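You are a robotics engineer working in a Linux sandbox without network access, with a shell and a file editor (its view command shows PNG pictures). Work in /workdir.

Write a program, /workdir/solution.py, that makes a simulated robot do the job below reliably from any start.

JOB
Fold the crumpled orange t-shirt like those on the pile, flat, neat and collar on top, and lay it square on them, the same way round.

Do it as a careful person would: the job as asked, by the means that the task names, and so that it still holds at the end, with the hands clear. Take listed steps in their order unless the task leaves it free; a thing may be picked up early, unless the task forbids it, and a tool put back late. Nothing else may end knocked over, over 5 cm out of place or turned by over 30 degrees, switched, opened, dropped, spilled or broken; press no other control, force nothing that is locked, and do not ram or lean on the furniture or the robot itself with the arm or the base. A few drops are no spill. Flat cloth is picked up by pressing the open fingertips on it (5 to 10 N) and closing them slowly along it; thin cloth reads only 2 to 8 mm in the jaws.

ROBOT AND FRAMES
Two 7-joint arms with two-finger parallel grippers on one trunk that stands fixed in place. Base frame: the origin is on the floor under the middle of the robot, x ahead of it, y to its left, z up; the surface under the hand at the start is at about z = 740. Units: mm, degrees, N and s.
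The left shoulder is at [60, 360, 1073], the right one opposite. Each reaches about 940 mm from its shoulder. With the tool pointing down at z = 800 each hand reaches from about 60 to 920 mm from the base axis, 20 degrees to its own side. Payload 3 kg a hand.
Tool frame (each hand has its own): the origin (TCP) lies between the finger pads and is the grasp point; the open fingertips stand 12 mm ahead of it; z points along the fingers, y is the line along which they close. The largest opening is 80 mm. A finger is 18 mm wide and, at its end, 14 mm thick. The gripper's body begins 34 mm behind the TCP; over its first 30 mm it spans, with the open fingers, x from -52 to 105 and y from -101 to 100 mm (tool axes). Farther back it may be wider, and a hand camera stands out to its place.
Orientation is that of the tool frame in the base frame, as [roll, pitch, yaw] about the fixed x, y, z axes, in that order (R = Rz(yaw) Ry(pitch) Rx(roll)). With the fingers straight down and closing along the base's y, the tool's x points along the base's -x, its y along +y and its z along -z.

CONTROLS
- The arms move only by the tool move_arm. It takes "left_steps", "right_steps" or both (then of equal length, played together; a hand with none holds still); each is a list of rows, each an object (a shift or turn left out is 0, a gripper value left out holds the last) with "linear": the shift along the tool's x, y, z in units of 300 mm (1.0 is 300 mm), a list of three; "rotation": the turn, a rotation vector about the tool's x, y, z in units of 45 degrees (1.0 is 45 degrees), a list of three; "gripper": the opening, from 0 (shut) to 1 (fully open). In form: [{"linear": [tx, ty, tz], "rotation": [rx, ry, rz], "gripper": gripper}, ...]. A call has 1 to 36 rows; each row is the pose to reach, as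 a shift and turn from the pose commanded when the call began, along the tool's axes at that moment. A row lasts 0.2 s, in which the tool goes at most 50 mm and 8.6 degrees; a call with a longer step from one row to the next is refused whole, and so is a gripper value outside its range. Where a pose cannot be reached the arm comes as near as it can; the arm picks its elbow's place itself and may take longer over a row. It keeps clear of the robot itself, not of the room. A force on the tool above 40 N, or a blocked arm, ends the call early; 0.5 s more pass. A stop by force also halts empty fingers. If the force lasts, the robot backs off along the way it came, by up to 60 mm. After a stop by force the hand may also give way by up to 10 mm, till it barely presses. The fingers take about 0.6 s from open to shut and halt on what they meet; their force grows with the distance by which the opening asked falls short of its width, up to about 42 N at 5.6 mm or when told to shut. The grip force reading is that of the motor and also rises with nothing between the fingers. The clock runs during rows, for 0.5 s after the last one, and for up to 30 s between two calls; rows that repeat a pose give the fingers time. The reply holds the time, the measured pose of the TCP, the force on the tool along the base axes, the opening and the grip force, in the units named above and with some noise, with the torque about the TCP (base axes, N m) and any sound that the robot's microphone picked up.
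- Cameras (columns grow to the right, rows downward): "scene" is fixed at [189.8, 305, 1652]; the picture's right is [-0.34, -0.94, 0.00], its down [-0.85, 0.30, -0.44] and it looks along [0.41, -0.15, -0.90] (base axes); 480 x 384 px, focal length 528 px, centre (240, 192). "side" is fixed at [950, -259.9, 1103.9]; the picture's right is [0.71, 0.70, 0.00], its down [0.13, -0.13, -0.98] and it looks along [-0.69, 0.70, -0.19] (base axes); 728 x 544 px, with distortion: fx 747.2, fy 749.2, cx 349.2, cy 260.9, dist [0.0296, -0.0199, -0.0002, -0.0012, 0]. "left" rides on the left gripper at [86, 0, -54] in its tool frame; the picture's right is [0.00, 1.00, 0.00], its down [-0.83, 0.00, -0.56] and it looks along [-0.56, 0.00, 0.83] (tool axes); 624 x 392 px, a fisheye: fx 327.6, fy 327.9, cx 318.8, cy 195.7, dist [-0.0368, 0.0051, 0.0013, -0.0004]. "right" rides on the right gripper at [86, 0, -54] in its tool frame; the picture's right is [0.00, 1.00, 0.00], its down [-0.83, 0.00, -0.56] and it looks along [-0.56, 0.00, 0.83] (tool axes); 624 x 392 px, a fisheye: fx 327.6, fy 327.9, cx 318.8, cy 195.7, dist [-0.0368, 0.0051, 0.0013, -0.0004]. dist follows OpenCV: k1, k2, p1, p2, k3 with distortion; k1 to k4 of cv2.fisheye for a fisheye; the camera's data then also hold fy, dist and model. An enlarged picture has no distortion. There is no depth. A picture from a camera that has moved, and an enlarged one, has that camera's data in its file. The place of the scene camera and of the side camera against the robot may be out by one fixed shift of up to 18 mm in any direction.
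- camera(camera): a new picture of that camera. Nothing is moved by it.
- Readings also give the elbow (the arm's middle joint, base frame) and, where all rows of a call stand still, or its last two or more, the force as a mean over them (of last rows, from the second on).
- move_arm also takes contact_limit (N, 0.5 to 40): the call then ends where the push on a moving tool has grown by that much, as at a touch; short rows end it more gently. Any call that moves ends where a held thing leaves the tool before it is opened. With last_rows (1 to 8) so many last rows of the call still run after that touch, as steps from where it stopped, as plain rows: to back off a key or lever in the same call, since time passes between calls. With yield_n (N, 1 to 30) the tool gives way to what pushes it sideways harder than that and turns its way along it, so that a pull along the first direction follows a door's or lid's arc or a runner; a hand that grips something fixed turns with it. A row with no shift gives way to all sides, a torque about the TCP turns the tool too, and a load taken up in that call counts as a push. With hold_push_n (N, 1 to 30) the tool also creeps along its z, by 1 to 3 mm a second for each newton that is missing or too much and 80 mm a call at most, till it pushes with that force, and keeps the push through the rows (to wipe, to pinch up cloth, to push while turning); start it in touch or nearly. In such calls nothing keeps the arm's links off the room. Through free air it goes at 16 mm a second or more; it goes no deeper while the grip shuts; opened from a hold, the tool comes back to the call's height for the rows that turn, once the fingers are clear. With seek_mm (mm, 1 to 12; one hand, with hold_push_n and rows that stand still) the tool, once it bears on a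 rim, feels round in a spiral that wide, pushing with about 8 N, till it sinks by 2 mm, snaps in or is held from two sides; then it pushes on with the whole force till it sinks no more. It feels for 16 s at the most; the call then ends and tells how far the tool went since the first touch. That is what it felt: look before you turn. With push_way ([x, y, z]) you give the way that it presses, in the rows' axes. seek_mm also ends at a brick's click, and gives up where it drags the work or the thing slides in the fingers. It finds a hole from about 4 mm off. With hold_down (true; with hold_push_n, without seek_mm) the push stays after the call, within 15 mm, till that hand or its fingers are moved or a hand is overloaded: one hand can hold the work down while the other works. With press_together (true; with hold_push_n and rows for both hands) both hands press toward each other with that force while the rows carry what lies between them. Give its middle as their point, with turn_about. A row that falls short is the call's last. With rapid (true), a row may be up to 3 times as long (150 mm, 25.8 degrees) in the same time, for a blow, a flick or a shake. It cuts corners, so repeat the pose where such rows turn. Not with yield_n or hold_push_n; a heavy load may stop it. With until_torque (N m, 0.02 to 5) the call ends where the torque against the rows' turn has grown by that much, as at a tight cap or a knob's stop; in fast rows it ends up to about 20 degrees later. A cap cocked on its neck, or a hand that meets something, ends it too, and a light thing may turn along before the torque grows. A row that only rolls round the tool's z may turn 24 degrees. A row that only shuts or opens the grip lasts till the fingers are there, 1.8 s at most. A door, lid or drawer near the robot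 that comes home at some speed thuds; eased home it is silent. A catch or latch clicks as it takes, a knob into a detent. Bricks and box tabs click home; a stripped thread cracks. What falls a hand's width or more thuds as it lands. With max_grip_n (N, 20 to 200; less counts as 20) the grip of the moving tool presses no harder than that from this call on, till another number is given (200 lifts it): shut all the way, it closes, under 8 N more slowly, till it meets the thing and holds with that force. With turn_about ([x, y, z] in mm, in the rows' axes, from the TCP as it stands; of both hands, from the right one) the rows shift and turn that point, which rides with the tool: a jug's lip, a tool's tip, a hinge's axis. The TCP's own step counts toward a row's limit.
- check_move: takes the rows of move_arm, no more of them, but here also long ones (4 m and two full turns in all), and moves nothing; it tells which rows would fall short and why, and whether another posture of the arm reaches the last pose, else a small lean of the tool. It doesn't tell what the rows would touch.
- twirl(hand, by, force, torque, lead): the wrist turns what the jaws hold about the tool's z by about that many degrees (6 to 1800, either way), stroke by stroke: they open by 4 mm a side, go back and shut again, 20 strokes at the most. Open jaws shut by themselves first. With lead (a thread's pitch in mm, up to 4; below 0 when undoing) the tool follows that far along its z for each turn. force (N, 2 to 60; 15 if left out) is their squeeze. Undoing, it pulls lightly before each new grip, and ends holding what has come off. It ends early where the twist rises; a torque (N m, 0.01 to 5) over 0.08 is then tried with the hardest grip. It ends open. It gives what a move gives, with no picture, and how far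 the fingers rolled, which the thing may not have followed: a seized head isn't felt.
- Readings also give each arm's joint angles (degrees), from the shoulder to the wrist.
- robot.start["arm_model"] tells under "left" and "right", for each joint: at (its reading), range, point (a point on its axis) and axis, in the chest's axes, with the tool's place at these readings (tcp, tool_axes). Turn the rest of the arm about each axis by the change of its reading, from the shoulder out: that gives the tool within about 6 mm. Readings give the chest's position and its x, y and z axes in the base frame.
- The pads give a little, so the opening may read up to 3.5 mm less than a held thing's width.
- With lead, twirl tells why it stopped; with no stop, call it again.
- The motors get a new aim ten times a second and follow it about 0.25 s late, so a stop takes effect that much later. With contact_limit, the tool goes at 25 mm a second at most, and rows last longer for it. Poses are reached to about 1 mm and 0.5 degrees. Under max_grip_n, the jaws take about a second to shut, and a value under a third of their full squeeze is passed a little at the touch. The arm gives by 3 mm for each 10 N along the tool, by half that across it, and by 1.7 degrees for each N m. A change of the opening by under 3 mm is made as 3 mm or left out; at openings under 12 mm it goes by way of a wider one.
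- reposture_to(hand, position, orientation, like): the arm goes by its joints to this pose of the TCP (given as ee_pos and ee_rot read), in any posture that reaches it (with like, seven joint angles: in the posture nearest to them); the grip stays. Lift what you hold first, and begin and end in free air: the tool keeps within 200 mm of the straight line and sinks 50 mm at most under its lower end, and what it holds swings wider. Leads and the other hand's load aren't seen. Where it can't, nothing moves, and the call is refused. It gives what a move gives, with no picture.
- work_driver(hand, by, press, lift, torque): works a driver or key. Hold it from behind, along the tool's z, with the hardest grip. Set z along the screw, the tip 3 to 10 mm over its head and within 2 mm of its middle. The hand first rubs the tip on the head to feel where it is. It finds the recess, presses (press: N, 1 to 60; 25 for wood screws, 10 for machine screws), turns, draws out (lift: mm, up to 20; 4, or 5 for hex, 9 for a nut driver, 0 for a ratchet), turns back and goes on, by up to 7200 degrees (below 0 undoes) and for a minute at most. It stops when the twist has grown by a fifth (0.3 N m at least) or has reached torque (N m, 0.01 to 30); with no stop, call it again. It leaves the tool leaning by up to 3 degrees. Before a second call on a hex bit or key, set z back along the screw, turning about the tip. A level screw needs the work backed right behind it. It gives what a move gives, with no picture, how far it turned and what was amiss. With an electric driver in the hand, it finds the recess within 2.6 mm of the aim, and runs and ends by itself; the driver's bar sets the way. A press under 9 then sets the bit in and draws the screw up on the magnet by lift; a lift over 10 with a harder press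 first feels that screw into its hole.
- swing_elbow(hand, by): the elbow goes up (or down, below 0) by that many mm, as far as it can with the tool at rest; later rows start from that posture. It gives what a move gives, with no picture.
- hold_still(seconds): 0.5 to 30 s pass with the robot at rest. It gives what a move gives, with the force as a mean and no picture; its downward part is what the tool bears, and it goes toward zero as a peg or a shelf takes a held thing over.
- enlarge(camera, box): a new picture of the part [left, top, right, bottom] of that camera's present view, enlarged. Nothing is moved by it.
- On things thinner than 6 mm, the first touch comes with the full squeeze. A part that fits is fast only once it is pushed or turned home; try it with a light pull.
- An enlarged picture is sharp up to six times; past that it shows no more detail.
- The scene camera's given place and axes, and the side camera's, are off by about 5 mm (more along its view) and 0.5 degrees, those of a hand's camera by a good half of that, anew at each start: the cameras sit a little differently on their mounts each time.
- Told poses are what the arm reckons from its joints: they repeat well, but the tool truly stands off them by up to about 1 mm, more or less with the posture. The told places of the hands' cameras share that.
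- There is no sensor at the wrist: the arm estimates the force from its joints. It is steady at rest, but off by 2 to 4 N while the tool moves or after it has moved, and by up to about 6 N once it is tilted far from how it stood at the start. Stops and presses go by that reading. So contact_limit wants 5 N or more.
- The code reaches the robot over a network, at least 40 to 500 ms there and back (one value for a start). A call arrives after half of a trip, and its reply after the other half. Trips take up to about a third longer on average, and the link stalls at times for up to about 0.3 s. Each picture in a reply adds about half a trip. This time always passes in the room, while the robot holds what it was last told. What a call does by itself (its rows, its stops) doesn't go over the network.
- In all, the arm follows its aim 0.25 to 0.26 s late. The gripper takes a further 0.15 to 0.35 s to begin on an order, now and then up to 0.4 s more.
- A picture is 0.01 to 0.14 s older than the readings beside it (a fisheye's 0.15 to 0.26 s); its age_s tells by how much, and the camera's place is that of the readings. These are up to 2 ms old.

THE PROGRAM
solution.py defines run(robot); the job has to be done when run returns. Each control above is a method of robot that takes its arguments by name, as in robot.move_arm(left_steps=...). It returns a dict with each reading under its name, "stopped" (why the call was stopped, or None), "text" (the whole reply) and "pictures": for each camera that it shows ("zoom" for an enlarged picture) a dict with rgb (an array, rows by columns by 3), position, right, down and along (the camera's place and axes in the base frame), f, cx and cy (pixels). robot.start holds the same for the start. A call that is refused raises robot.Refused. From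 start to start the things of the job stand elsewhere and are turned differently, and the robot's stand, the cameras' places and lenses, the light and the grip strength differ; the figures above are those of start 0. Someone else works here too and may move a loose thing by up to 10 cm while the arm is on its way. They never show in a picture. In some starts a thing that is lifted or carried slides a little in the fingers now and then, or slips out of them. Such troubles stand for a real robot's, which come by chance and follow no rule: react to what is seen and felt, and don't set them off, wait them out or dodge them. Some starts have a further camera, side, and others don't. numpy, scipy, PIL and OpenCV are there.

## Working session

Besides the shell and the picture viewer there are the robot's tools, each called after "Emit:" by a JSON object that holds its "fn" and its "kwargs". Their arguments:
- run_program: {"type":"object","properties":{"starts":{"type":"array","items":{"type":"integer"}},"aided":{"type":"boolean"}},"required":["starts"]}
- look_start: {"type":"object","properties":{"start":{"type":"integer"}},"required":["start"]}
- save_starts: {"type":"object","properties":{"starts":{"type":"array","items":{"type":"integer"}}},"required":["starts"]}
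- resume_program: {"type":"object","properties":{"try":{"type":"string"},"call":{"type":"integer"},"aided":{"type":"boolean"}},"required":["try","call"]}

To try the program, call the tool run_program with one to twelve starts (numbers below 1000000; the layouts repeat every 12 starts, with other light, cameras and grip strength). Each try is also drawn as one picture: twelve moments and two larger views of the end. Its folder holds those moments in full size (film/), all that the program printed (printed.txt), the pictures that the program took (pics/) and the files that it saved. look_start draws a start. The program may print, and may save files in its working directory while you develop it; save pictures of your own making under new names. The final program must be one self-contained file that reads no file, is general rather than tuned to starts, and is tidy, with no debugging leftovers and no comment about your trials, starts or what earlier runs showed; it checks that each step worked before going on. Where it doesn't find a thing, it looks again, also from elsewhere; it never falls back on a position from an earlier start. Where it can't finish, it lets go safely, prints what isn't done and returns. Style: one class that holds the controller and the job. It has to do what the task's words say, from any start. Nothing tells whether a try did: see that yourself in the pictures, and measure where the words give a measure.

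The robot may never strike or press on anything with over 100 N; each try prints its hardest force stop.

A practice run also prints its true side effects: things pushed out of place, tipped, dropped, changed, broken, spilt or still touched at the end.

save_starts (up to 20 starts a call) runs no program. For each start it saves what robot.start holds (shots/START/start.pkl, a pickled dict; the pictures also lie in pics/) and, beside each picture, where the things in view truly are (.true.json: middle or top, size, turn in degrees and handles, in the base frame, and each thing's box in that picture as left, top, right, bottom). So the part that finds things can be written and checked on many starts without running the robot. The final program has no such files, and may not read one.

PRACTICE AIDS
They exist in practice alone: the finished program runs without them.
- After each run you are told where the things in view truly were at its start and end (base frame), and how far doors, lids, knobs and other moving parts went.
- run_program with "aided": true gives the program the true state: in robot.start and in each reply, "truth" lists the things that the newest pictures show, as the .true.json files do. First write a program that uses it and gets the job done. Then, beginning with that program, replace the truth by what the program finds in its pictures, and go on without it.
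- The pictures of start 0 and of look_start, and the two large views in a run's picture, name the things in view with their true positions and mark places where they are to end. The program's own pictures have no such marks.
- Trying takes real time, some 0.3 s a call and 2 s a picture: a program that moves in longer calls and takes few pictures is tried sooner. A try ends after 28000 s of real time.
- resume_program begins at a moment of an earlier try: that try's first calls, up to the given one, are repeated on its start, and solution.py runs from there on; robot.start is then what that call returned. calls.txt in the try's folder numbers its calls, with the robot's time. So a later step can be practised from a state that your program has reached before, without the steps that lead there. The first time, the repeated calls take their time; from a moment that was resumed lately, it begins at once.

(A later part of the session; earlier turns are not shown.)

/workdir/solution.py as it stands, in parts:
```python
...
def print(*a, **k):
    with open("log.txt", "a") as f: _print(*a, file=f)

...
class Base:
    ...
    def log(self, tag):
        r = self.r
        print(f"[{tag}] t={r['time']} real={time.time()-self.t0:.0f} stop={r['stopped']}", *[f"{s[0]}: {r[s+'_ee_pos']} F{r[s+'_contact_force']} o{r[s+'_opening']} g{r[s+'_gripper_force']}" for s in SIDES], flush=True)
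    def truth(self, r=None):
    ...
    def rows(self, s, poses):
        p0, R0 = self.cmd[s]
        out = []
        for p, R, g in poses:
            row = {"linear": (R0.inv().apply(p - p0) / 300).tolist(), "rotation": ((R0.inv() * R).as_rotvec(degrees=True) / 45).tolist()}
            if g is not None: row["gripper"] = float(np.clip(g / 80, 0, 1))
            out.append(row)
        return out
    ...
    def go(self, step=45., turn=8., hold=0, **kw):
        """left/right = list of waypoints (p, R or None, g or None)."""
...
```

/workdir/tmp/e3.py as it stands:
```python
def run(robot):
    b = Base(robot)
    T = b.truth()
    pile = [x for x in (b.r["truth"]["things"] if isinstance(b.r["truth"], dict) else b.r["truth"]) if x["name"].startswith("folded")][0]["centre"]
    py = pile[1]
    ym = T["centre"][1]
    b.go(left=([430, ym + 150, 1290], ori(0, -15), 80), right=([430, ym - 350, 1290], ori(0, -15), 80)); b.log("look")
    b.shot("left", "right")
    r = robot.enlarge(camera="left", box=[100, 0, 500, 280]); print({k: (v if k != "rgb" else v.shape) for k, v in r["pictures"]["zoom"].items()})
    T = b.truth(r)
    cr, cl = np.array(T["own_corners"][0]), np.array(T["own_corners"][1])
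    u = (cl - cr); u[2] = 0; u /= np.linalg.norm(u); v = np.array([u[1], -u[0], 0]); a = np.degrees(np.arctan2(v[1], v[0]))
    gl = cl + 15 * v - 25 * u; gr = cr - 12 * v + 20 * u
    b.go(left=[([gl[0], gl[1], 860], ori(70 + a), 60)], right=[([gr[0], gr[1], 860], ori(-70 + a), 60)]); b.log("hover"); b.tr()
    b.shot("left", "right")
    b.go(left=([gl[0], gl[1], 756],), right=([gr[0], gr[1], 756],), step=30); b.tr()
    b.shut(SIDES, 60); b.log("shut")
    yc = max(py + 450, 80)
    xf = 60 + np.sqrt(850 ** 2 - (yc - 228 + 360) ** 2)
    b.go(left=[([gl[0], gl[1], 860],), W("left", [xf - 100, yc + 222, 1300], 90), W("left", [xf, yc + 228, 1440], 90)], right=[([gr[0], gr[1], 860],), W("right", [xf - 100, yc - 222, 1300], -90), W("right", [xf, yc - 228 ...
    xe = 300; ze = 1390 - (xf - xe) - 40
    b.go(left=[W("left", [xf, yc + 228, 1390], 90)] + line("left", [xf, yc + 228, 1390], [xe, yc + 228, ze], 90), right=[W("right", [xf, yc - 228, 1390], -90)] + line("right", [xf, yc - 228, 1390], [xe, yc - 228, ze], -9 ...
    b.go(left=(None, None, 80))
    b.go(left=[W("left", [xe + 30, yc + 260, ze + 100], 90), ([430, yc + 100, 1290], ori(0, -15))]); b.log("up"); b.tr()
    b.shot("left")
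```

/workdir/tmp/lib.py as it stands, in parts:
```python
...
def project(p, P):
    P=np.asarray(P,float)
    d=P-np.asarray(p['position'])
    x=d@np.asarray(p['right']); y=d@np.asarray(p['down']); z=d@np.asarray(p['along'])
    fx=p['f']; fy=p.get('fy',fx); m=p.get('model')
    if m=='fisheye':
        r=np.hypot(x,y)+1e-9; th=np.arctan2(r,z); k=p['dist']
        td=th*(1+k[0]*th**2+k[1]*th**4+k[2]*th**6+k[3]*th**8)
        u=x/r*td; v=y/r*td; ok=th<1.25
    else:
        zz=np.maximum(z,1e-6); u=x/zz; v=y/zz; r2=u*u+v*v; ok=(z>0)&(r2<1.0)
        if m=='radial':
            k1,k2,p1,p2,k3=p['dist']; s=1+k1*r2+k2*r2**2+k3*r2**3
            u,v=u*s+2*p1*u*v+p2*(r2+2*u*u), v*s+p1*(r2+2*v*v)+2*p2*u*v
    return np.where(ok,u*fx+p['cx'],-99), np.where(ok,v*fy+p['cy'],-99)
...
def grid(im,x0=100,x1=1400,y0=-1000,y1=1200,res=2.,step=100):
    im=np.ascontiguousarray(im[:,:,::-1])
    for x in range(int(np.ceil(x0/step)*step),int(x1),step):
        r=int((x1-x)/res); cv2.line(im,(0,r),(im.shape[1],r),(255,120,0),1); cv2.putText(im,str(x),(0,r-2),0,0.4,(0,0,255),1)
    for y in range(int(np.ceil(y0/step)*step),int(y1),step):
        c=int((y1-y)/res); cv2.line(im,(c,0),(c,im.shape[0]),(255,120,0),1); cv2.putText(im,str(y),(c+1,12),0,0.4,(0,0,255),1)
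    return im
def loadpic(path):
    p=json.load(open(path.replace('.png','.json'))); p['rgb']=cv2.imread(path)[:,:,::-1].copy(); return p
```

```bash
cd /workdir
cat > main.py <<'E'
"""Fold a crumpled orange t-shirt and lay it on the pile of folded ones."""
import cv2
import numpy as np
from scipy.spatial.transform import Rotation

HANDS = ("left", "right")

# The robot (mm, degrees).
SHOULDER = {"left": np.array([60.0, 360.0, 1073.0]), "right": np.array([60.0, -360.0, 1073.0])}
TOOL_LENGTH, WRIST_OFFSET = 207.6, 88.0
WRIST_RANGE = (270.0, 708.0)
FINGERTIP = 12.0
FINGERS_DOWN = Rotation.from_matrix(np.diag([-1.0, 1.0, -1.0]))
TABLE_Z = 740.0

# The map of the table.
CELL = 2.0
MAP_X, MAP_Y = np.meshgrid(np.arange(1200.0, 150.0, -CELL), np.arange(1050.0, -1050.0, -CELL), indexing="ij")

# The shirt.
HALF_WIDTH, LENGTH, SLEEVE_SPAN = 243.0, 660.0, 350.0
PINCH = 40.0


class Setback(Exception):
    """A step did not work."""


def unit(degrees):
    return np.array([np.cos(np.radians(degrees)), np.sin(np.radians(degrees))])


def heading(vector):
    return np.degrees(np.arctan2(vector[1], vector[0]))


def nearest_turn(angle, to, period=360.0):
    return to + (angle - to + period / 2) % period - period / 2


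def place(xy, height, yaw, lean=(0.0, 0.0)):
    """A hand pose: fingertips `height` over the table at xy, turned by yaw, leaning by degrees along x and y."""
    return np.array([xy[0], xy[1], TABLE_Z + FINGERTIP + height, yaw, lean[0], lean[1]], float)


def cells(points):
    points = np.asarray(points, float)
    return np.round(np.stack([MAP_Y[0, 0] - points[..., 1], MAP_X[0, 0] - points[..., 0]], -1) / CELL).astype(np.int32)


def sample(grid, points):
    at = cells(points)
    return grid[np.clip(at[..., 1], 0, grid.shape[0] - 1), np.clip(at[..., 0], 0, grid.shape[1] - 1)]


def points_of(mask):
    return np.stack([MAP_X[mask], MAP_Y[mask]], -1)


def outline_of(mask):
    contours = cv2.findContours(mask.astype(np.uint8), cv2.RETR_EXTERNAL, cv2.CHAIN_APPROX_NONE)[0]
    column, row = max(contours, key=cv2.contourArea)[:, 0].T
    return np.stack([MAP_X[row, column], MAP_Y[row, column]], -1)


def disc(radius):
    size = 2 * int(round(radius / CELL)) + 1
    return cv2.getStructuringElement(cv2.MORPH_ELLIPSE, (size, size))


def blobs(mask, least_area=8000.0):
    """The connected parts of a mask with their holes filled, largest first."""
    mask = cv2.morphologyEx(mask.astype(np.uint8), cv2.MORPH_OPEN, disc(2))
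    contours = cv2.findContours(mask, cv2.RETR_EXTERNAL, cv2.CHAIN_APPROX_NONE)[0]
    return [cv2.drawContours(np.zeros_like(mask), [c], 0, 1, -1) > 0
            for c in sorted(contours, key=cv2.contourArea, reverse=True) if cv2.contourArea(c) * CELL ** 2 > least_area]


class Frame:
    """Coordinates on the table: s along a heading (hem to collar), w to the left of it."""

    def __init__(self, origin, angle):
        self.origin, self.angle = np.asarray(origin, float), angle
        self.axes = np.array([unit(angle), unit(angle + 90)])

    def at(self, s, w):
        return self.origin + np.stack(np.broadcast_arrays(s, w), -1) @ self.axes

    def of(self, points):
        return ((np.asarray(points) - self.origin) @ self.axes.T).T


class ShirtFolder:
    def __init__(self, robot):
        self.robot = robot
        self.state = robot.start
        self.aim = {hand: self.measured(hand, 0.0) for hand in HANDS}
        self.holding = set()

    def note(self, *what):
        pass

    # ---------------------------------------------------------------- motion

    def measured(self, hand, yaw_near):
        turn = Rotation.from_euler("xyz", self.state[hand + "_ee_rot"], degrees=True)
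        fingers = turn.apply([0, 0, 1])
        lean = np.degrees(np.arccos(np.clip(-fingers[2], -1, 1))) * unit(heading(fingers))
        yaw = (self.attitude(0.0, lean).inv() * turn).as_rotvec(degrees=True)[2]
        return np.array([*self.state[hand + "_ee_pos"], nearest_turn(-yaw, yaw_near), *lean])

    @staticmethod
    def attitude(yaw, lean):
        tilt = Rotation.from_rotvec([lean[1], -lean[0], 0.0], degrees=True)
        return tilt * Rotation.from_euler("z", yaw, degrees=True) * FINGERS_DOWN

    @staticmethod
    def reaching(hand, pose):
        """The pose with the least extra lean that brings the wrist into its range, and by how much it still misses."""
        offset = pose[:3] - SHOULDER[hand]
        extra = np.arange(-50.0, 90.0, 0.25)
        leans = pose[4:] + extra[:, None] * unit(heading(offset))
        size = np.radians(np.linalg.norm(leans, axis=1))
        fingers = np.column_stack([np.radians(leans) * np.sinc(size / np.pi)[:, None], -np.cos(size)])
        flange = offset - TOOL_LENGTH * fingers
        along = np.sum(flange * fingers, axis=1)
        wrist = np.hypot(along, np.sqrt(np.maximum(np.sum(flange ** 2, axis=1) - along ** 2, 0)) - WRIST_OFFSET)
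        miss = np.abs(wrist - np.clip(wrist, *WRIST_RANGE))
        best = np.argmin(miss + 0.2 * np.abs(extra))
        return np.array([*pose[:4], *leans[best]]), miss[best]

    def farthest_x(self, hand, y, height):
        return next((x for x in np.arange(1000.0, 400.0, -10.0) if self.reaching(hand, place((x, y), height, 0))[1] < 0.5), 400.0)

    def move(self, ways, speed=48.0, ease=1, opening=None, **options):
        """Take the hands through their lists of poses, in step with each other."""
        ways = {hand: np.vstack([self.aim[hand], way]) for hand, way in ways.items()}
        legs = len(next(iter(ways.values()))) - 1

        def along(hand, times):
            way = ways[hand]
            poses = np.column_stack([np.interp(times, np.arange(legs + 1), column) for column in way.T])
            return np.array([self.reaching(hand, pose)[0] for pose in poses])

        fine = np.linspace(0, legs, 16 * legs + 1)
        cost = np.full(len(fine) - 1, 1e-3)
        for hand in ways:
            step = np.diff(along(hand, fine), axis=0)
            cost = np.maximum.reduce([cost, np.linalg.norm(step[:, :3], axis=1) / speed, np.linalg.norm(step[:, 3:], axis=1) / 7.5])
        total = np.concatenate([[0], np.cumsum(cost)])
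        if ease > 1:
            marks = np.linspace(0, total[-1], int(np.ceil(total[-1])) + 1)
            marks = np.convolve(np.pad(marks, ease - 1, mode="edge"), np.ones(ease) / ease, "valid")[1:]
        else:
            marks = np.concatenate([np.linspace(a, b, int(np.ceil(b - a)) + 1)[1:] for a, b in zip(total[:-1:16], total[16::16])])
        return self.play({hand: along(hand, np.interp(marks, total, fine)) for hand in ways}, opening, **options)

    def play(self, rows, opening=None, **options):
        rows = {hand: np.vstack([self.aim[hand], poses]) for hand, poses in rows.items()}
        steps = [np.diff(poses, axis=0) for poses in rows.values()]
        parts = np.max([np.maximum(np.linalg.norm(d[:, :3], axis=1) / 49.5, np.linalg.norm(d[:, 3:], axis=1) / 8.2) for d in steps], axis=0)
        times = np.concatenate([i + np.arange(1, n + 1) / n for i, n in enumerate(np.floor(parts).astype(int) + 1)])
        rows = {hand: np.column_stack([np.interp(times, np.arange(len(poses)), c) for c in poses.T]) for hand, poses in rows.items()}
        for first in range(0, len(times), 36):
            steps = {hand + "_steps": [self.row(hand, pose, opening) for pose in poses[first:first + 36]] for hand, poses in rows.items()}
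            self.state = self.robot.move_arm(**steps, **options)
            short = False
            for hand, poses in rows.items():
                goal = poses[first:first + 36][-1]
                here = self.measured(hand, (goal[3] + self.aim[hand][3]) / 2)
                missed = np.linalg.norm(here[:3] - goal[:3]) > 10
                self.aim[hand] = here if missed or self.state["stopped"] else goal
                short |= missed
            self.note("move")
            for hand in self.holding:
                if self.state[hand + "_opening"] < 0.8:
                    raise Setback("the shirt slipped from the %s hand" % hand)
            if short or self.state["stopped"]:
                return False
        return True

    def row(self, hand, pose, opening):
        start = self.aim[hand]
        back = self.attitude(start[3], start[4:]).inv()
        row = {"linear": (back.apply(pose[:3] - start[:3]) / 300).tolist(),
               "rotation": ((back * self.attitude(pose[3], pose[4:])).as_rotvec(degrees=True) / 45).tolist()}
        if opening is not None:
            row["gripper"] = opening / 80
        return row

    def shifted(self, hand, xy=(0.0, 0.0), up=0.0):
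        return self.aim[hand] + [xy[0], xy[1], up, 0, 0, 0]

    def pinch(self, grips, opening=PINCH, above=14.0):
        """Press the open fingertips on the cloth at each (xy, yaw) and close them."""
        self.move({hand: [place(xy, 70 + above, yaw), place(xy, above, yaw)] for hand, (xy, yaw) in grips.items()}, opening=opening)
        free = set(grips)
        while free:
            self.move({hand: [place(grips[hand][0], 0.6, grips[hand][1])] for hand in free}, speed=2.5, contact_limit=9)
            stop = self.state["stopped"] or ""
            free = {hand for hand in free if stop and hand not in stop}
        pressed = {}
        for hand in grips:
            pressed[hand] = [self.aim[hand].copy()]
            pressed[hand][0][2] = max(self.state[hand + "_ee_pos"][2] - 2.2, TABLE_Z + FINGERTIP + 0.6)
        self.play(pressed, opening / 2)
        for _ in range(3):
            if self.play({hand: [self.aim[hand]] for hand in grips}, 0.0):
                break
        self.holding |= set(grips)
        for hand in grips:
            if self.state[hand + "_opening"] < 1.0:
                raise Setback("the %s hand caught no cloth" % hand)

    def let_go(self, hands, sweep=(0.0, 0.0), opening=40.0):
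        self.holding -= set(hands)
        sweep = np.asarray(sweep, float)
        self.play({hand: [self.aim[hand]] for hand in hands}, opening)
        self.move({hand: [self.shifted(hand, sweep), self.shifted(hand, 1.3 * sweep, 80)] for hand in hands}, speed=25)

    # ---------------------------------------------------------------- seeing

    def view(self, hand, height=4.0):
        """A hand camera's picture laid on the plane `height` over the table, and how good each cell's view is."""
        picture = self.robot.camera(camera=hand)["pictures"][hand]
        return self.laid_flat(picture, height)

    @staticmethod
    def laid_flat(picture, height):
        rays = np.dstack([MAP_X, MAP_Y, np.full_like(MAP_X, TABLE_Z + height)]).astype(np.float32) - np.float32(picture["position"])
        x, y, z = (rays @ np.float32(picture[axis]) for axis in ("right", "down", "along"))
        radius = np.hypot(x, y) + 1e-6
        angle = np.arctan2(radius, z)
        scale = angle * np.polyval(np.float32([*picture["dist"][::-1], 1]), angle ** 2) / radius
        column = np.float32(picture["f"] * scale * x + picture["cx"] - 0.5)
        row = np.float32(picture["fy"] * scale * y + picture["cy"] - 0.5)
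        rows, columns = picture["rgb"].shape[:2]
        seen = (column > 1) & (column < columns - 2) & (row > 1) & (row < rows - 2) & (angle < 1.05)
        # The open fingers hide the sides of the picture's lower part.
        seen &= (y < 0.27 * z) | ((np.abs(x) < 0.32 * z) & (y < 0.55 * z))
        return cv2.remap(picture["rgb"], column, row, cv2.INTER_LINEAR).astype(np.float32), seen * (rays[..., 2] ** 2 / np.sum(rays ** 2, axis=2)) ** 6

    def look(self, spots, height=4.0):
        """Look down with the hands' cameras at their spots (x, y); the result is a colour map of the table."""
        self.move({hand: [place((x - 110, y), 540, 0, (-15, 0))] for hand, (x, y) in spots.items()}, opening=80)
        self.pictures = [self.robot.camera(camera=hand)["pictures"][hand] for hand in spots]
        return self.merged(height)

    def merged(self, height):
        views = [self.laid_flat(picture, height) for picture in self.pictures]
        weight = sum(good for _, good in views)
        return sum(colour * good[..., None] for colour, good in views) / np.maximum(weight, 1e-9)[..., None]

    @staticmethod
    def orange(colour):
        return (colour[..., 0] - colour[..., 1]) / (colour.sum(axis=2) + 20) > 0.11

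    def survey(self):
        y = np.mean([self.aim[hand][1] for hand in HANDS])
        colour = self.look({"left": (560, y + 150), "right": (560, y - 350)}, 0.0)
        self.find_table(colour)
        self.find_pile()

    def find_table(self, colour):
        cloth = np.any(blobs(self.orange(colour), 40000), axis=0).astype(np.uint8)
        grey = cv2.blur(colour.min(axis=2), (3, 3))
        bright = np.percentile(grey[(cv2.dilate(cloth, disc(60)) > cv2.dilate(cloth, disc(30)))], 60)
        top = (grey > 0.66 * bright) | (cv2.dilate(cloth, disc(12)) > 0)
        top = blobs(cv2.morphologyEx(top.astype(np.uint8), cv2.MORPH_OPEN, disc(10)))[0]
        self.near_edge = np.median(np.where(top, MAP_X, np.inf).min(axis=0)[top.any(axis=0)])
        front = top.any(axis=1) & (MAP_X[:, 0] < self.near_edge + 350)
        self.left_edge = np.median(np.where(top, MAP_Y, -np.inf).max(axis=1)[front])
        self.right_edge = np.median(np.where(top, MAP_Y, np.inf).min(axis=1)[front])
        self.note("table", self.near_edge, self.left_edge, self.right_edge)

    def find_pile(self):
        def fill(mask):
            (_, _), (a, b), _ = cv2.minAreaRect(np.float32(outline_of(mask)))
            return mask.sum() * CELL ** 2 / (a * b)
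        mask = max(blobs(self.orange(self.merged(35.0)), 40000), key=fill)
        self.pile, self.pile_size = self.rectangle(mask, 0.0)
        self.pile_mask = cv2.dilate(mask.astype(np.uint8), disc(14)) > 0
        self.note("pile", self.pile.origin, self.pile.angle, self.pile_size)

    @staticmethod
    def rectangle(mask, angle_near):
        centre, (a, b), angle = cv2.minAreaRect(np.float32(outline_of(mask)))
        return Frame(centre, nearest_turn(angle if a > b else angle + 90, angle_near, 180.0)), (max(a, b), min(a, b))

    def shirt_in(self, colour):
        found = blobs(self.orange(colour) & ~self.pile_mask & (MAP_Y > self.right_edge))
        if not found:
            raise Setback("the shirt is not in view")
        self.note("map", colour, found[0])
        return found[0]

    def look_at_work(self, height=4.0):
        x, y = self.work
        return self.shirt_in(self.look({"left": (x + 50, y + 520), "right": (x + 50, y + 80)}, height))

    @staticmethod
    def tips(mask):
        """The pointed ends of an outline, most prominent first."""
        outline, middle = outline_of(mask), points_of(mask).mean(axis=0)
        kernel = disc(70).astype(np.float32)
        around = cv2.filter2D(mask.astype(np.float32), -1, kernel / kernel.sum())
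        score = np.linalg.norm(outline - middle, axis=1) - 400 * sample(around, outline)
        found = []
        while len(found) < 4 and np.isfinite(score.max()):
            found.append(outline[np.argmax(score)])
            score[np.linalg.norm(outline - found[-1], axis=1) < 200] = -np.inf
        return found

    @staticmethod
    def inward(mask, tip, radius=50):
        cloth = points_of(mask)
        return heading(cloth[np.linalg.norm(cloth - tip, axis=1) < radius].mean(axis=0) - tip)

    @staticmethod
    def edge(mask, frame, s, side):
        """For each s, the outermost w of the cloth on that side (+1 or -1)."""
        w = side * np.arange(450.0, -450.0, -1.0)
        inside = sample(mask, frame.at(np.asarray(s, float)[:, None], w[None, :]))
        return np.where(inside.any(axis=1), w[inside.argmax(axis=1)], np.nan)

    @staticmethod
    def end(mask, frame, w, side):
        """For each w, the outermost s of the cloth at that end (+1 or -1)."""
        s = side * np.arange(900.0, -900.0, -1.0)
        inside = sample(mask, frame.at(s[None, :], np.asarray(w, float)[:, None]))
        return np.where(inside.any(axis=1), s[inside.argmax(axis=1)], np.nan)

    @staticmethod
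    def straight(s, w):
        s, w = s[np.isfinite(w)], w[np.isfinite(w)]
        if len(s) < 5:
            raise Setback("an edge of the shirt is missing")
        i, j = np.triu_indices(len(s), len(s) // 3)
        slope = np.median((w[j] - w[i]) / (s[j] - s[i]))
        return slope, np.median(w - slope * s)

    def body_frame(self, mask):
        """The frame of a shirt that lies crosswise, from its far side and its hem."""
        frame = Frame(self.work, 90.0)
        for _ in range(2):
            frame = Frame(frame.at(np.nanmedian(self.end(mask, frame, np.arange(-200, -60, 10), -1)), 0), frame.angle)
            s = np.arange(30.0, 350.0, 10.0)
            slope, offset = self.straight(s, self.edge(mask, frame, s, -1))
            frame = Frame(frame.at(0, offset + HALF_WIDTH), frame.angle + np.degrees(np.arctan(slope)))
        self.note("body", frame.origin, frame.angle)
        return frame

    def far_grips(self, mask, frame):
        """Where to take the far side, as (s, w): the hem's corner and the top of the sleeve."""
        w_hem = np.nanmedian(self.edge(mask, frame, [25, 35, 45], -1)) + PINCH / 2 + 9
        s_hem = np.nanmax(self.end(mask, frame, w_hem + np.array([-15, 0, 20]), -1)) + 24
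        w_tip = np.nanmin(self.edge(mask, frame, np.arange(420, 600, 10), -1))
        w_sleeve = max(-272.0, w_tip + PINCH / 2 + 12)
        s_sleeve = np.nanmin(self.end(mask, frame, w_sleeve + np.array([-PINCH / 2 - 4, 0]), 1)) - 16
        self.note("grips", s_hem, w_hem, s_sleeve, w_sleeve, w_tip)
        return {"right": (s_hem, w_hem), "left": (s_sleeve, w_sleeve)}

    # ---------------------------------------------------------------- the job

    def choose_workplace(self):
        pile_side = self.pile.origin[1] + self.pile_size[1] / 2
        x_least = self.near_edge + 148
        y = np.clip(-250.0, pile_side + 70, self.left_edge - LENGTH - 30)
        while y > pile_side + 40 and np.hypot(x_least + 215 - 60, y + 25 + 360) > 780:
            y -= 5
        x_most = 60 + np.sqrt(772 ** 2 - (y + 25 + 360) ** 2) - 215
        self.work = np.array([max(x_least, min(x_most, 550.0)), y])
        self.note("work", self.work)

    def shake_out(self, mask):
        """Lift the shirt by its two most pointed ends and draw it out on the table; the right hand keeps its hold."""
        right, left = sorted(self.tips(mask)[:2], key=lambda tip: tip[1])
        grips = {}
        for hand, tip, side in (("left", left, 1), ("right", right, -1)):
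            inward = self.inward(mask, tip)
            grips[hand] = (tip + 30 * unit(inward), nearest_turn(inward, 70 * side, 180.0))
        self.note("tips", grips)
        self.pinch(grips, 56, 30)
        span = np.linalg.norm(grips["left"][0] - grips["right"][0])
        span = 450.0
        y = np.clip(self.work[1] + 330, 120, self.left_edge - 270)
        ys = {"left": y + span / 2, "right": y - span / 2}
        x = min(self.farthest_x("right", ys["right"], 700) - 10, 60 + np.sqrt(770 ** 2 - (y - 220 - 360) ** 2) + 50)
        yaw = {"left": 90, "right": -90}
        self.move({hand: [self.shifted(hand, up=100), place((x - 80, ys[hand]), 560, yaw[hand]), place((x, ys[hand]), 690, yaw[hand])] for hand in HANDS}, ease=5)
        height = max(60, 610 - (x - 310))
        self.move({hand: [place((x - 20, ys[hand]), 630, yaw[hand]), place((310, ys[hand]), height, yaw[hand])] for hand in HANDS}, ease=3)
        self.let_go(["left"])
        return Frame((x + 15 - LENGTH, y), 0.0)

    def turn_crosswise(self, frame):
        """Take the shoulder on the held side as well, and lay the shirt along the table's edge."""
        mask = self.shirt_in(self.look({"left": frame.at(LENGTH - 150, -20)}))
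        top = np.nanmedian(self.end(mask, frame, np.arange(-100, 101, 10), 1))
        inner = points_of(cv2.erode(mask.astype(np.uint8), disc(28)) > 0)
        inner = inner[np.linalg.norm(inner - SHOULDER["left"][:2], axis=1) < 795]
        spot = inner[np.argmax(inner @ unit(frame.angle - 42))]
        s, w = frame.of(spot)
        s += LENGTH - 10 - top
        self.note("shoulder", spot, s, w)
        self.pinch({"left": (spot, frame.angle + 15)})
        self.lay_down({"right": (25.0, 215.0), "left": (s, -w - PINCH / 2)}, {"left": 90, "right": -90}, self.work - [15, 0], slack=12)
        self.let_go(HANDS, (-20, 0))

    def lay_down(self, held, yaw, origin, slack=0.0):
        """Hang the shirt from its side, held at (s, distance from the middle line), and lay it toward the robot."""
        ys = {"right": origin[1] + held["right"][0] + slack / 2, "left": origin[1] + held["left"][0] - slack / 2}
        top = {hand: held[hand][1] + SLEEVE_SPAN + 30 for hand in HANDS}

        def pose(hand, height):
            x = min(origin[0] - held[hand][1] + 45 + height, self.farthest_x(hand, ys[hand], height) - 5)
            return place((x, ys[hand]), height, yaw[hand])
        high = {hand: pose(hand, top[hand]) for hand in HANDS}
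        self.move({hand: [self.shifted(hand, up=60), (self.aim[hand] + high[hand]) / 2 + [0, 0, 150, 0, 0, 0], high[hand]] for hand in HANDS}, ease=6)
        least = min(w for _, w in held.values())
        low = {hand: 35 + 0.3 * (held[hand][1] - least) for hand in HANDS}
        self.move({hand: [pose(hand, top[hand] - drop) for drop in (100, 200, 400)] +
                   [pose(hand, low[hand] + 10), place((origin[0] - held[hand][1] + 0.18 * low[hand], ys[hand]), low[hand], yaw[hand])] for hand in HANDS}, ease=4)

    def fold_over(self, crease, way, lengths):
        """Carry the held edge over the crease points, along the unit vector `way`, and let go."""
        ways = {}
        for hand, length in lengths.items():
            yaw = self.aim[hand][3]
            ways[hand] = [place(crease[hand] + way * length * along, 14 + length * up, yaw) for along, up in ((-0.55, 0.55), (0, 0.7), (0.6, 0.45), (1, 0.03))]
        self.move(ways, speed=25, ease=2)
        self.note("folded")
        self.let_go(HANDS, 45 * way)

    def fold_near_side(self):
        mask = self.look_at_work()
        frame = self.body_frame(mask)
        grips = self.far_grips(mask, frame)
        yaw = {"left": -90, "right": -90}
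        self.pinch({hand: (frame.at(*grips[hand]), yaw[hand] + frame.angle - 90) for hand in HANDS})
        held = {hand: (s, -w - PINCH / 2) for hand, (s, w) in grips.items()}
        self.lay_down(held, yaw, self.work, slack=2)
        self.note("laid")
        crease = {hand: np.array([self.work[0] - 140, self.aim[hand][1]]) for hand in HANDS}
        self.fold_over(crease, unit(0), {hand: held[hand][1] - 140 - 8 for hand in HANDS})

    def fold_far_side(self):
        mask = self.look_at_work()
        frame = self.body_frame(mask)
        grips = self.far_grips(mask, frame)
        s = np.arange(40.0, 580.0, 10.0)
        near = self.straight(s, self.edge(mask, frame, s, 1))
        self.note("near fold", np.polyval(near, [0, 600]))
        self.pinch({hand: (frame.at(*grips[hand]), frame.angle - 180) for hand in HANDS})
        line = {hand: np.polyval(near, grips[hand][0]) - 280 for hand in HANDS}
        self.fold_over({hand: frame.at(grips[hand][0], line[hand]) for hand in HANDS}, frame.axes[1],
                       {hand: line[hand] - grips[hand][1] - PINCH / 2 - 8 for hand in HANDS})

    def run(self):
        try:
            self.survey()
            self.choose_workplace()
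            frame = self.shake_out(self.shirt_in(self.merged(6.0)))
            self.turn_crosswise(frame)
            self.fold_near_side()
            self.fold_far_side()
            self.look_at_work()
        except Setback as trouble:
            print("Not done:", trouble)


def run(robot):
    ShirtFolder(robot).run()
E
cat > tmp/dev.py <<'E'


import time as _time
class _Count:
    def __init__(self, robot): self._r = robot; self.n = 0
    def __getattr__(self, k):
        v = getattr(self._r, k)
        if k in ("move_arm", "camera", "enlarge", "hold_still", "check_move", "reposture_to", "swing_elbow"):
            def f(**kw):
                self.n += 1
                return v(**kw)
            return f
        return v

class Dev(ShirtFolder):
    t0 = _time.time(); k = 0
    def note(self, tag, *what):
        r = self.state
        np.set_printoptions(precision=1, suppress=True, legacy="1.25")
        with open("log.txt", "a") as f:
            if tag == "move":
                tail = [t for t in r["text"].split("chest axes")[1].split("\n")[1:] if t and "so far" not in t and "as much as was asked" not in t]
                print(f"  #{self.robot.n} t={r['time']} ({_time.time()-self.t0:.0f})", *[f"{s[0]}{np.round(r[s+'_ee_pos'],0).astype(int).tolist()} F{np.round(r[s+'_contact_force']).astype(int).tolist()} o{r[s+'_opening']}" for s in HANDS], *(["!!", tail] if tail else []), file=f)
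                t = r.get("truth")
                for x in (t.get("things") if isinstance(t, dict) else t) or []:
                    if x["name"] == "orange t-shirt" and self.holding: print("      T", np.int32(x["own_corners"]).tolist(), x["neck"], file=f)
            elif tag == "map":
                Dev.k += 1
                cv2.imwrite(f"map{Dev.k:02d}.png", np.dstack([what[0][:, :, ::-1], 254 + what[1]]).astype(np.uint8))
                print(f"map {Dev.k} after call {self.robot.n}", file=f)
            else:
                print(tag, *[round(w, 1) if isinstance(w, float) else w for w in what], file=f)

def run(robot):
    Dev(_Count(robot)).run()
E
cat > tmp/t1.py <<'E'
import sys,time; sys.path.insert(0,'tmp'); sys.path.insert(0,'.')
from lib import *
from main import *
np.set_printoptions(precision=1, suppress=True, legacy="1.25")
class R: pass
for i in range(12):
    r=R(); r.start=pickle.load(open(f'shots/{i}/start.pkl','rb'))
    s=ShirtFolder(r); t=time.time()
    s.pictures=[loadpic(f'runs/004_start{i}/pics/{f}.png') for f in ('002_left','003_right')]
    s.find_table(s.merged(0)); s.find_pile(); s.choose_workplace()
    m=s.shirt_in(s.merged(6)); T=json.load(open(f'shots/{i}/pics/000_scene.true.json'))['things']
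    print(i,round(time.time()-t,2),s.near_edge,s.left_edge,s.right_edge,s.pile.origin,round(s.pile.angle,1),np.round(s.pile_size),s.work,np.array(s.tips(m)[:2]).tolist(),[c[:2] for c in T[0]['own_corners'][:2]])
print(s.aim)
E
python3 tmp/t1.py
```

```text
0 0.49 272.0 924.0 -380.0 [477. -93.] 0.0 [354. 278.] [432.4 116. ] [[292.0, 606.0], [378.0, 178.0]] [[378.0, 175.0], [296.0, 610.0]]
1 0.46 318.0 472.0 -828.0 [ 519. -543.] 0.0 [354. 278.] [ 550. -250.] [[354.0, 80.0], [464.0, -346.0]] [[470.0, -351.0], [355.0, 77.0]]
2 0.46 316.0 584.0 -732.0 [ 521.3 -444. ] 0.5 [356. 278.] [ 550.  -234.8] [[444.0, 286.0], [450.0, -152.0]] [[457.0, -154.0], [447.0, 289.0]]
3 0.44 420.0 664.0 -632.0 [ 617. -345.] 0.0 [358. 278.] [ 568. -136.] [[490.0, 318.0], [588.0, -104.0]] [[592.0, -105.0], [490.0, 326.0]]
4 0.45 412.0 628.0 -685.0 [ 618.2 -397.5] 1.3 [357. 278.] [ 560.  -188.4] [[462.0, 298.0], [532.0, -142.0]] [[534.0, -143.0], [473.0, 295.0]]
5 0.44 418.0 518.0 -784.0 [ 621. -497.] 0.0 [358. 278.] [ 566. -250.] [[536.0, 184.0], [552.0, -252.0]] [[558.0, -252.0], [540.0, 191.0]]
6 0.44 416.0 520.0 -774.0 [ 620.2 -495. ] 1.6 [356. 279.] [ 564. -250.] [[502.0, 158.0], [524.0, -274.0]] [[530.0, -280.0], [509.0, 162.0]]
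7 0.44 268.0 624.0 -678.0 [ 474. -392.] 0.0 [352. 276.] [ 550. -184.] [[296.0, 210.0], [506.0, -176.0]] [[512.0, -179.0], [301.0, 210.0]]
8 0.45 418.0 828.0 -526.0 [ 620. -240.] 0.0 [356. 280.] [566. -60.] [[496.0, 420.0], [584.0, -4.0]] [[588.0, -11.0], [500.0, 423.0]]
9 0.45 270.0 618.0 -680.0 [ 472. -398.] 0.0 [352. 276.] [ 550. -190.] [[312.0, 212.0], [498.0, -186.0]] [[505.0, -183.0], [314.0, 216.0]]
10 0.46 272.0 920.0 -380.0 [474. -93.] 0.0 [356. 278.] [432.4 116. ] [[304.0, 600.0], [400.0, 174.0]] [[401.0, 171.0], [300.0, 601.0]]
11 0.45 318.0 372.0 -928.0 [ 522. -641.] 0.0 [356. 278.] [ 550. -318.] [[384.0, 60.0], [438.0, -372.0]] [[439.0, -379.0], [388.0, 61.0]]
{'left': array([ 644.4,   40.7, 1012.9,    0. ,    0. ,   -0. ]), 'right': array([ 425.1, -483.8, 1066.7,    0.1,   -0. ,    0. ])}
```

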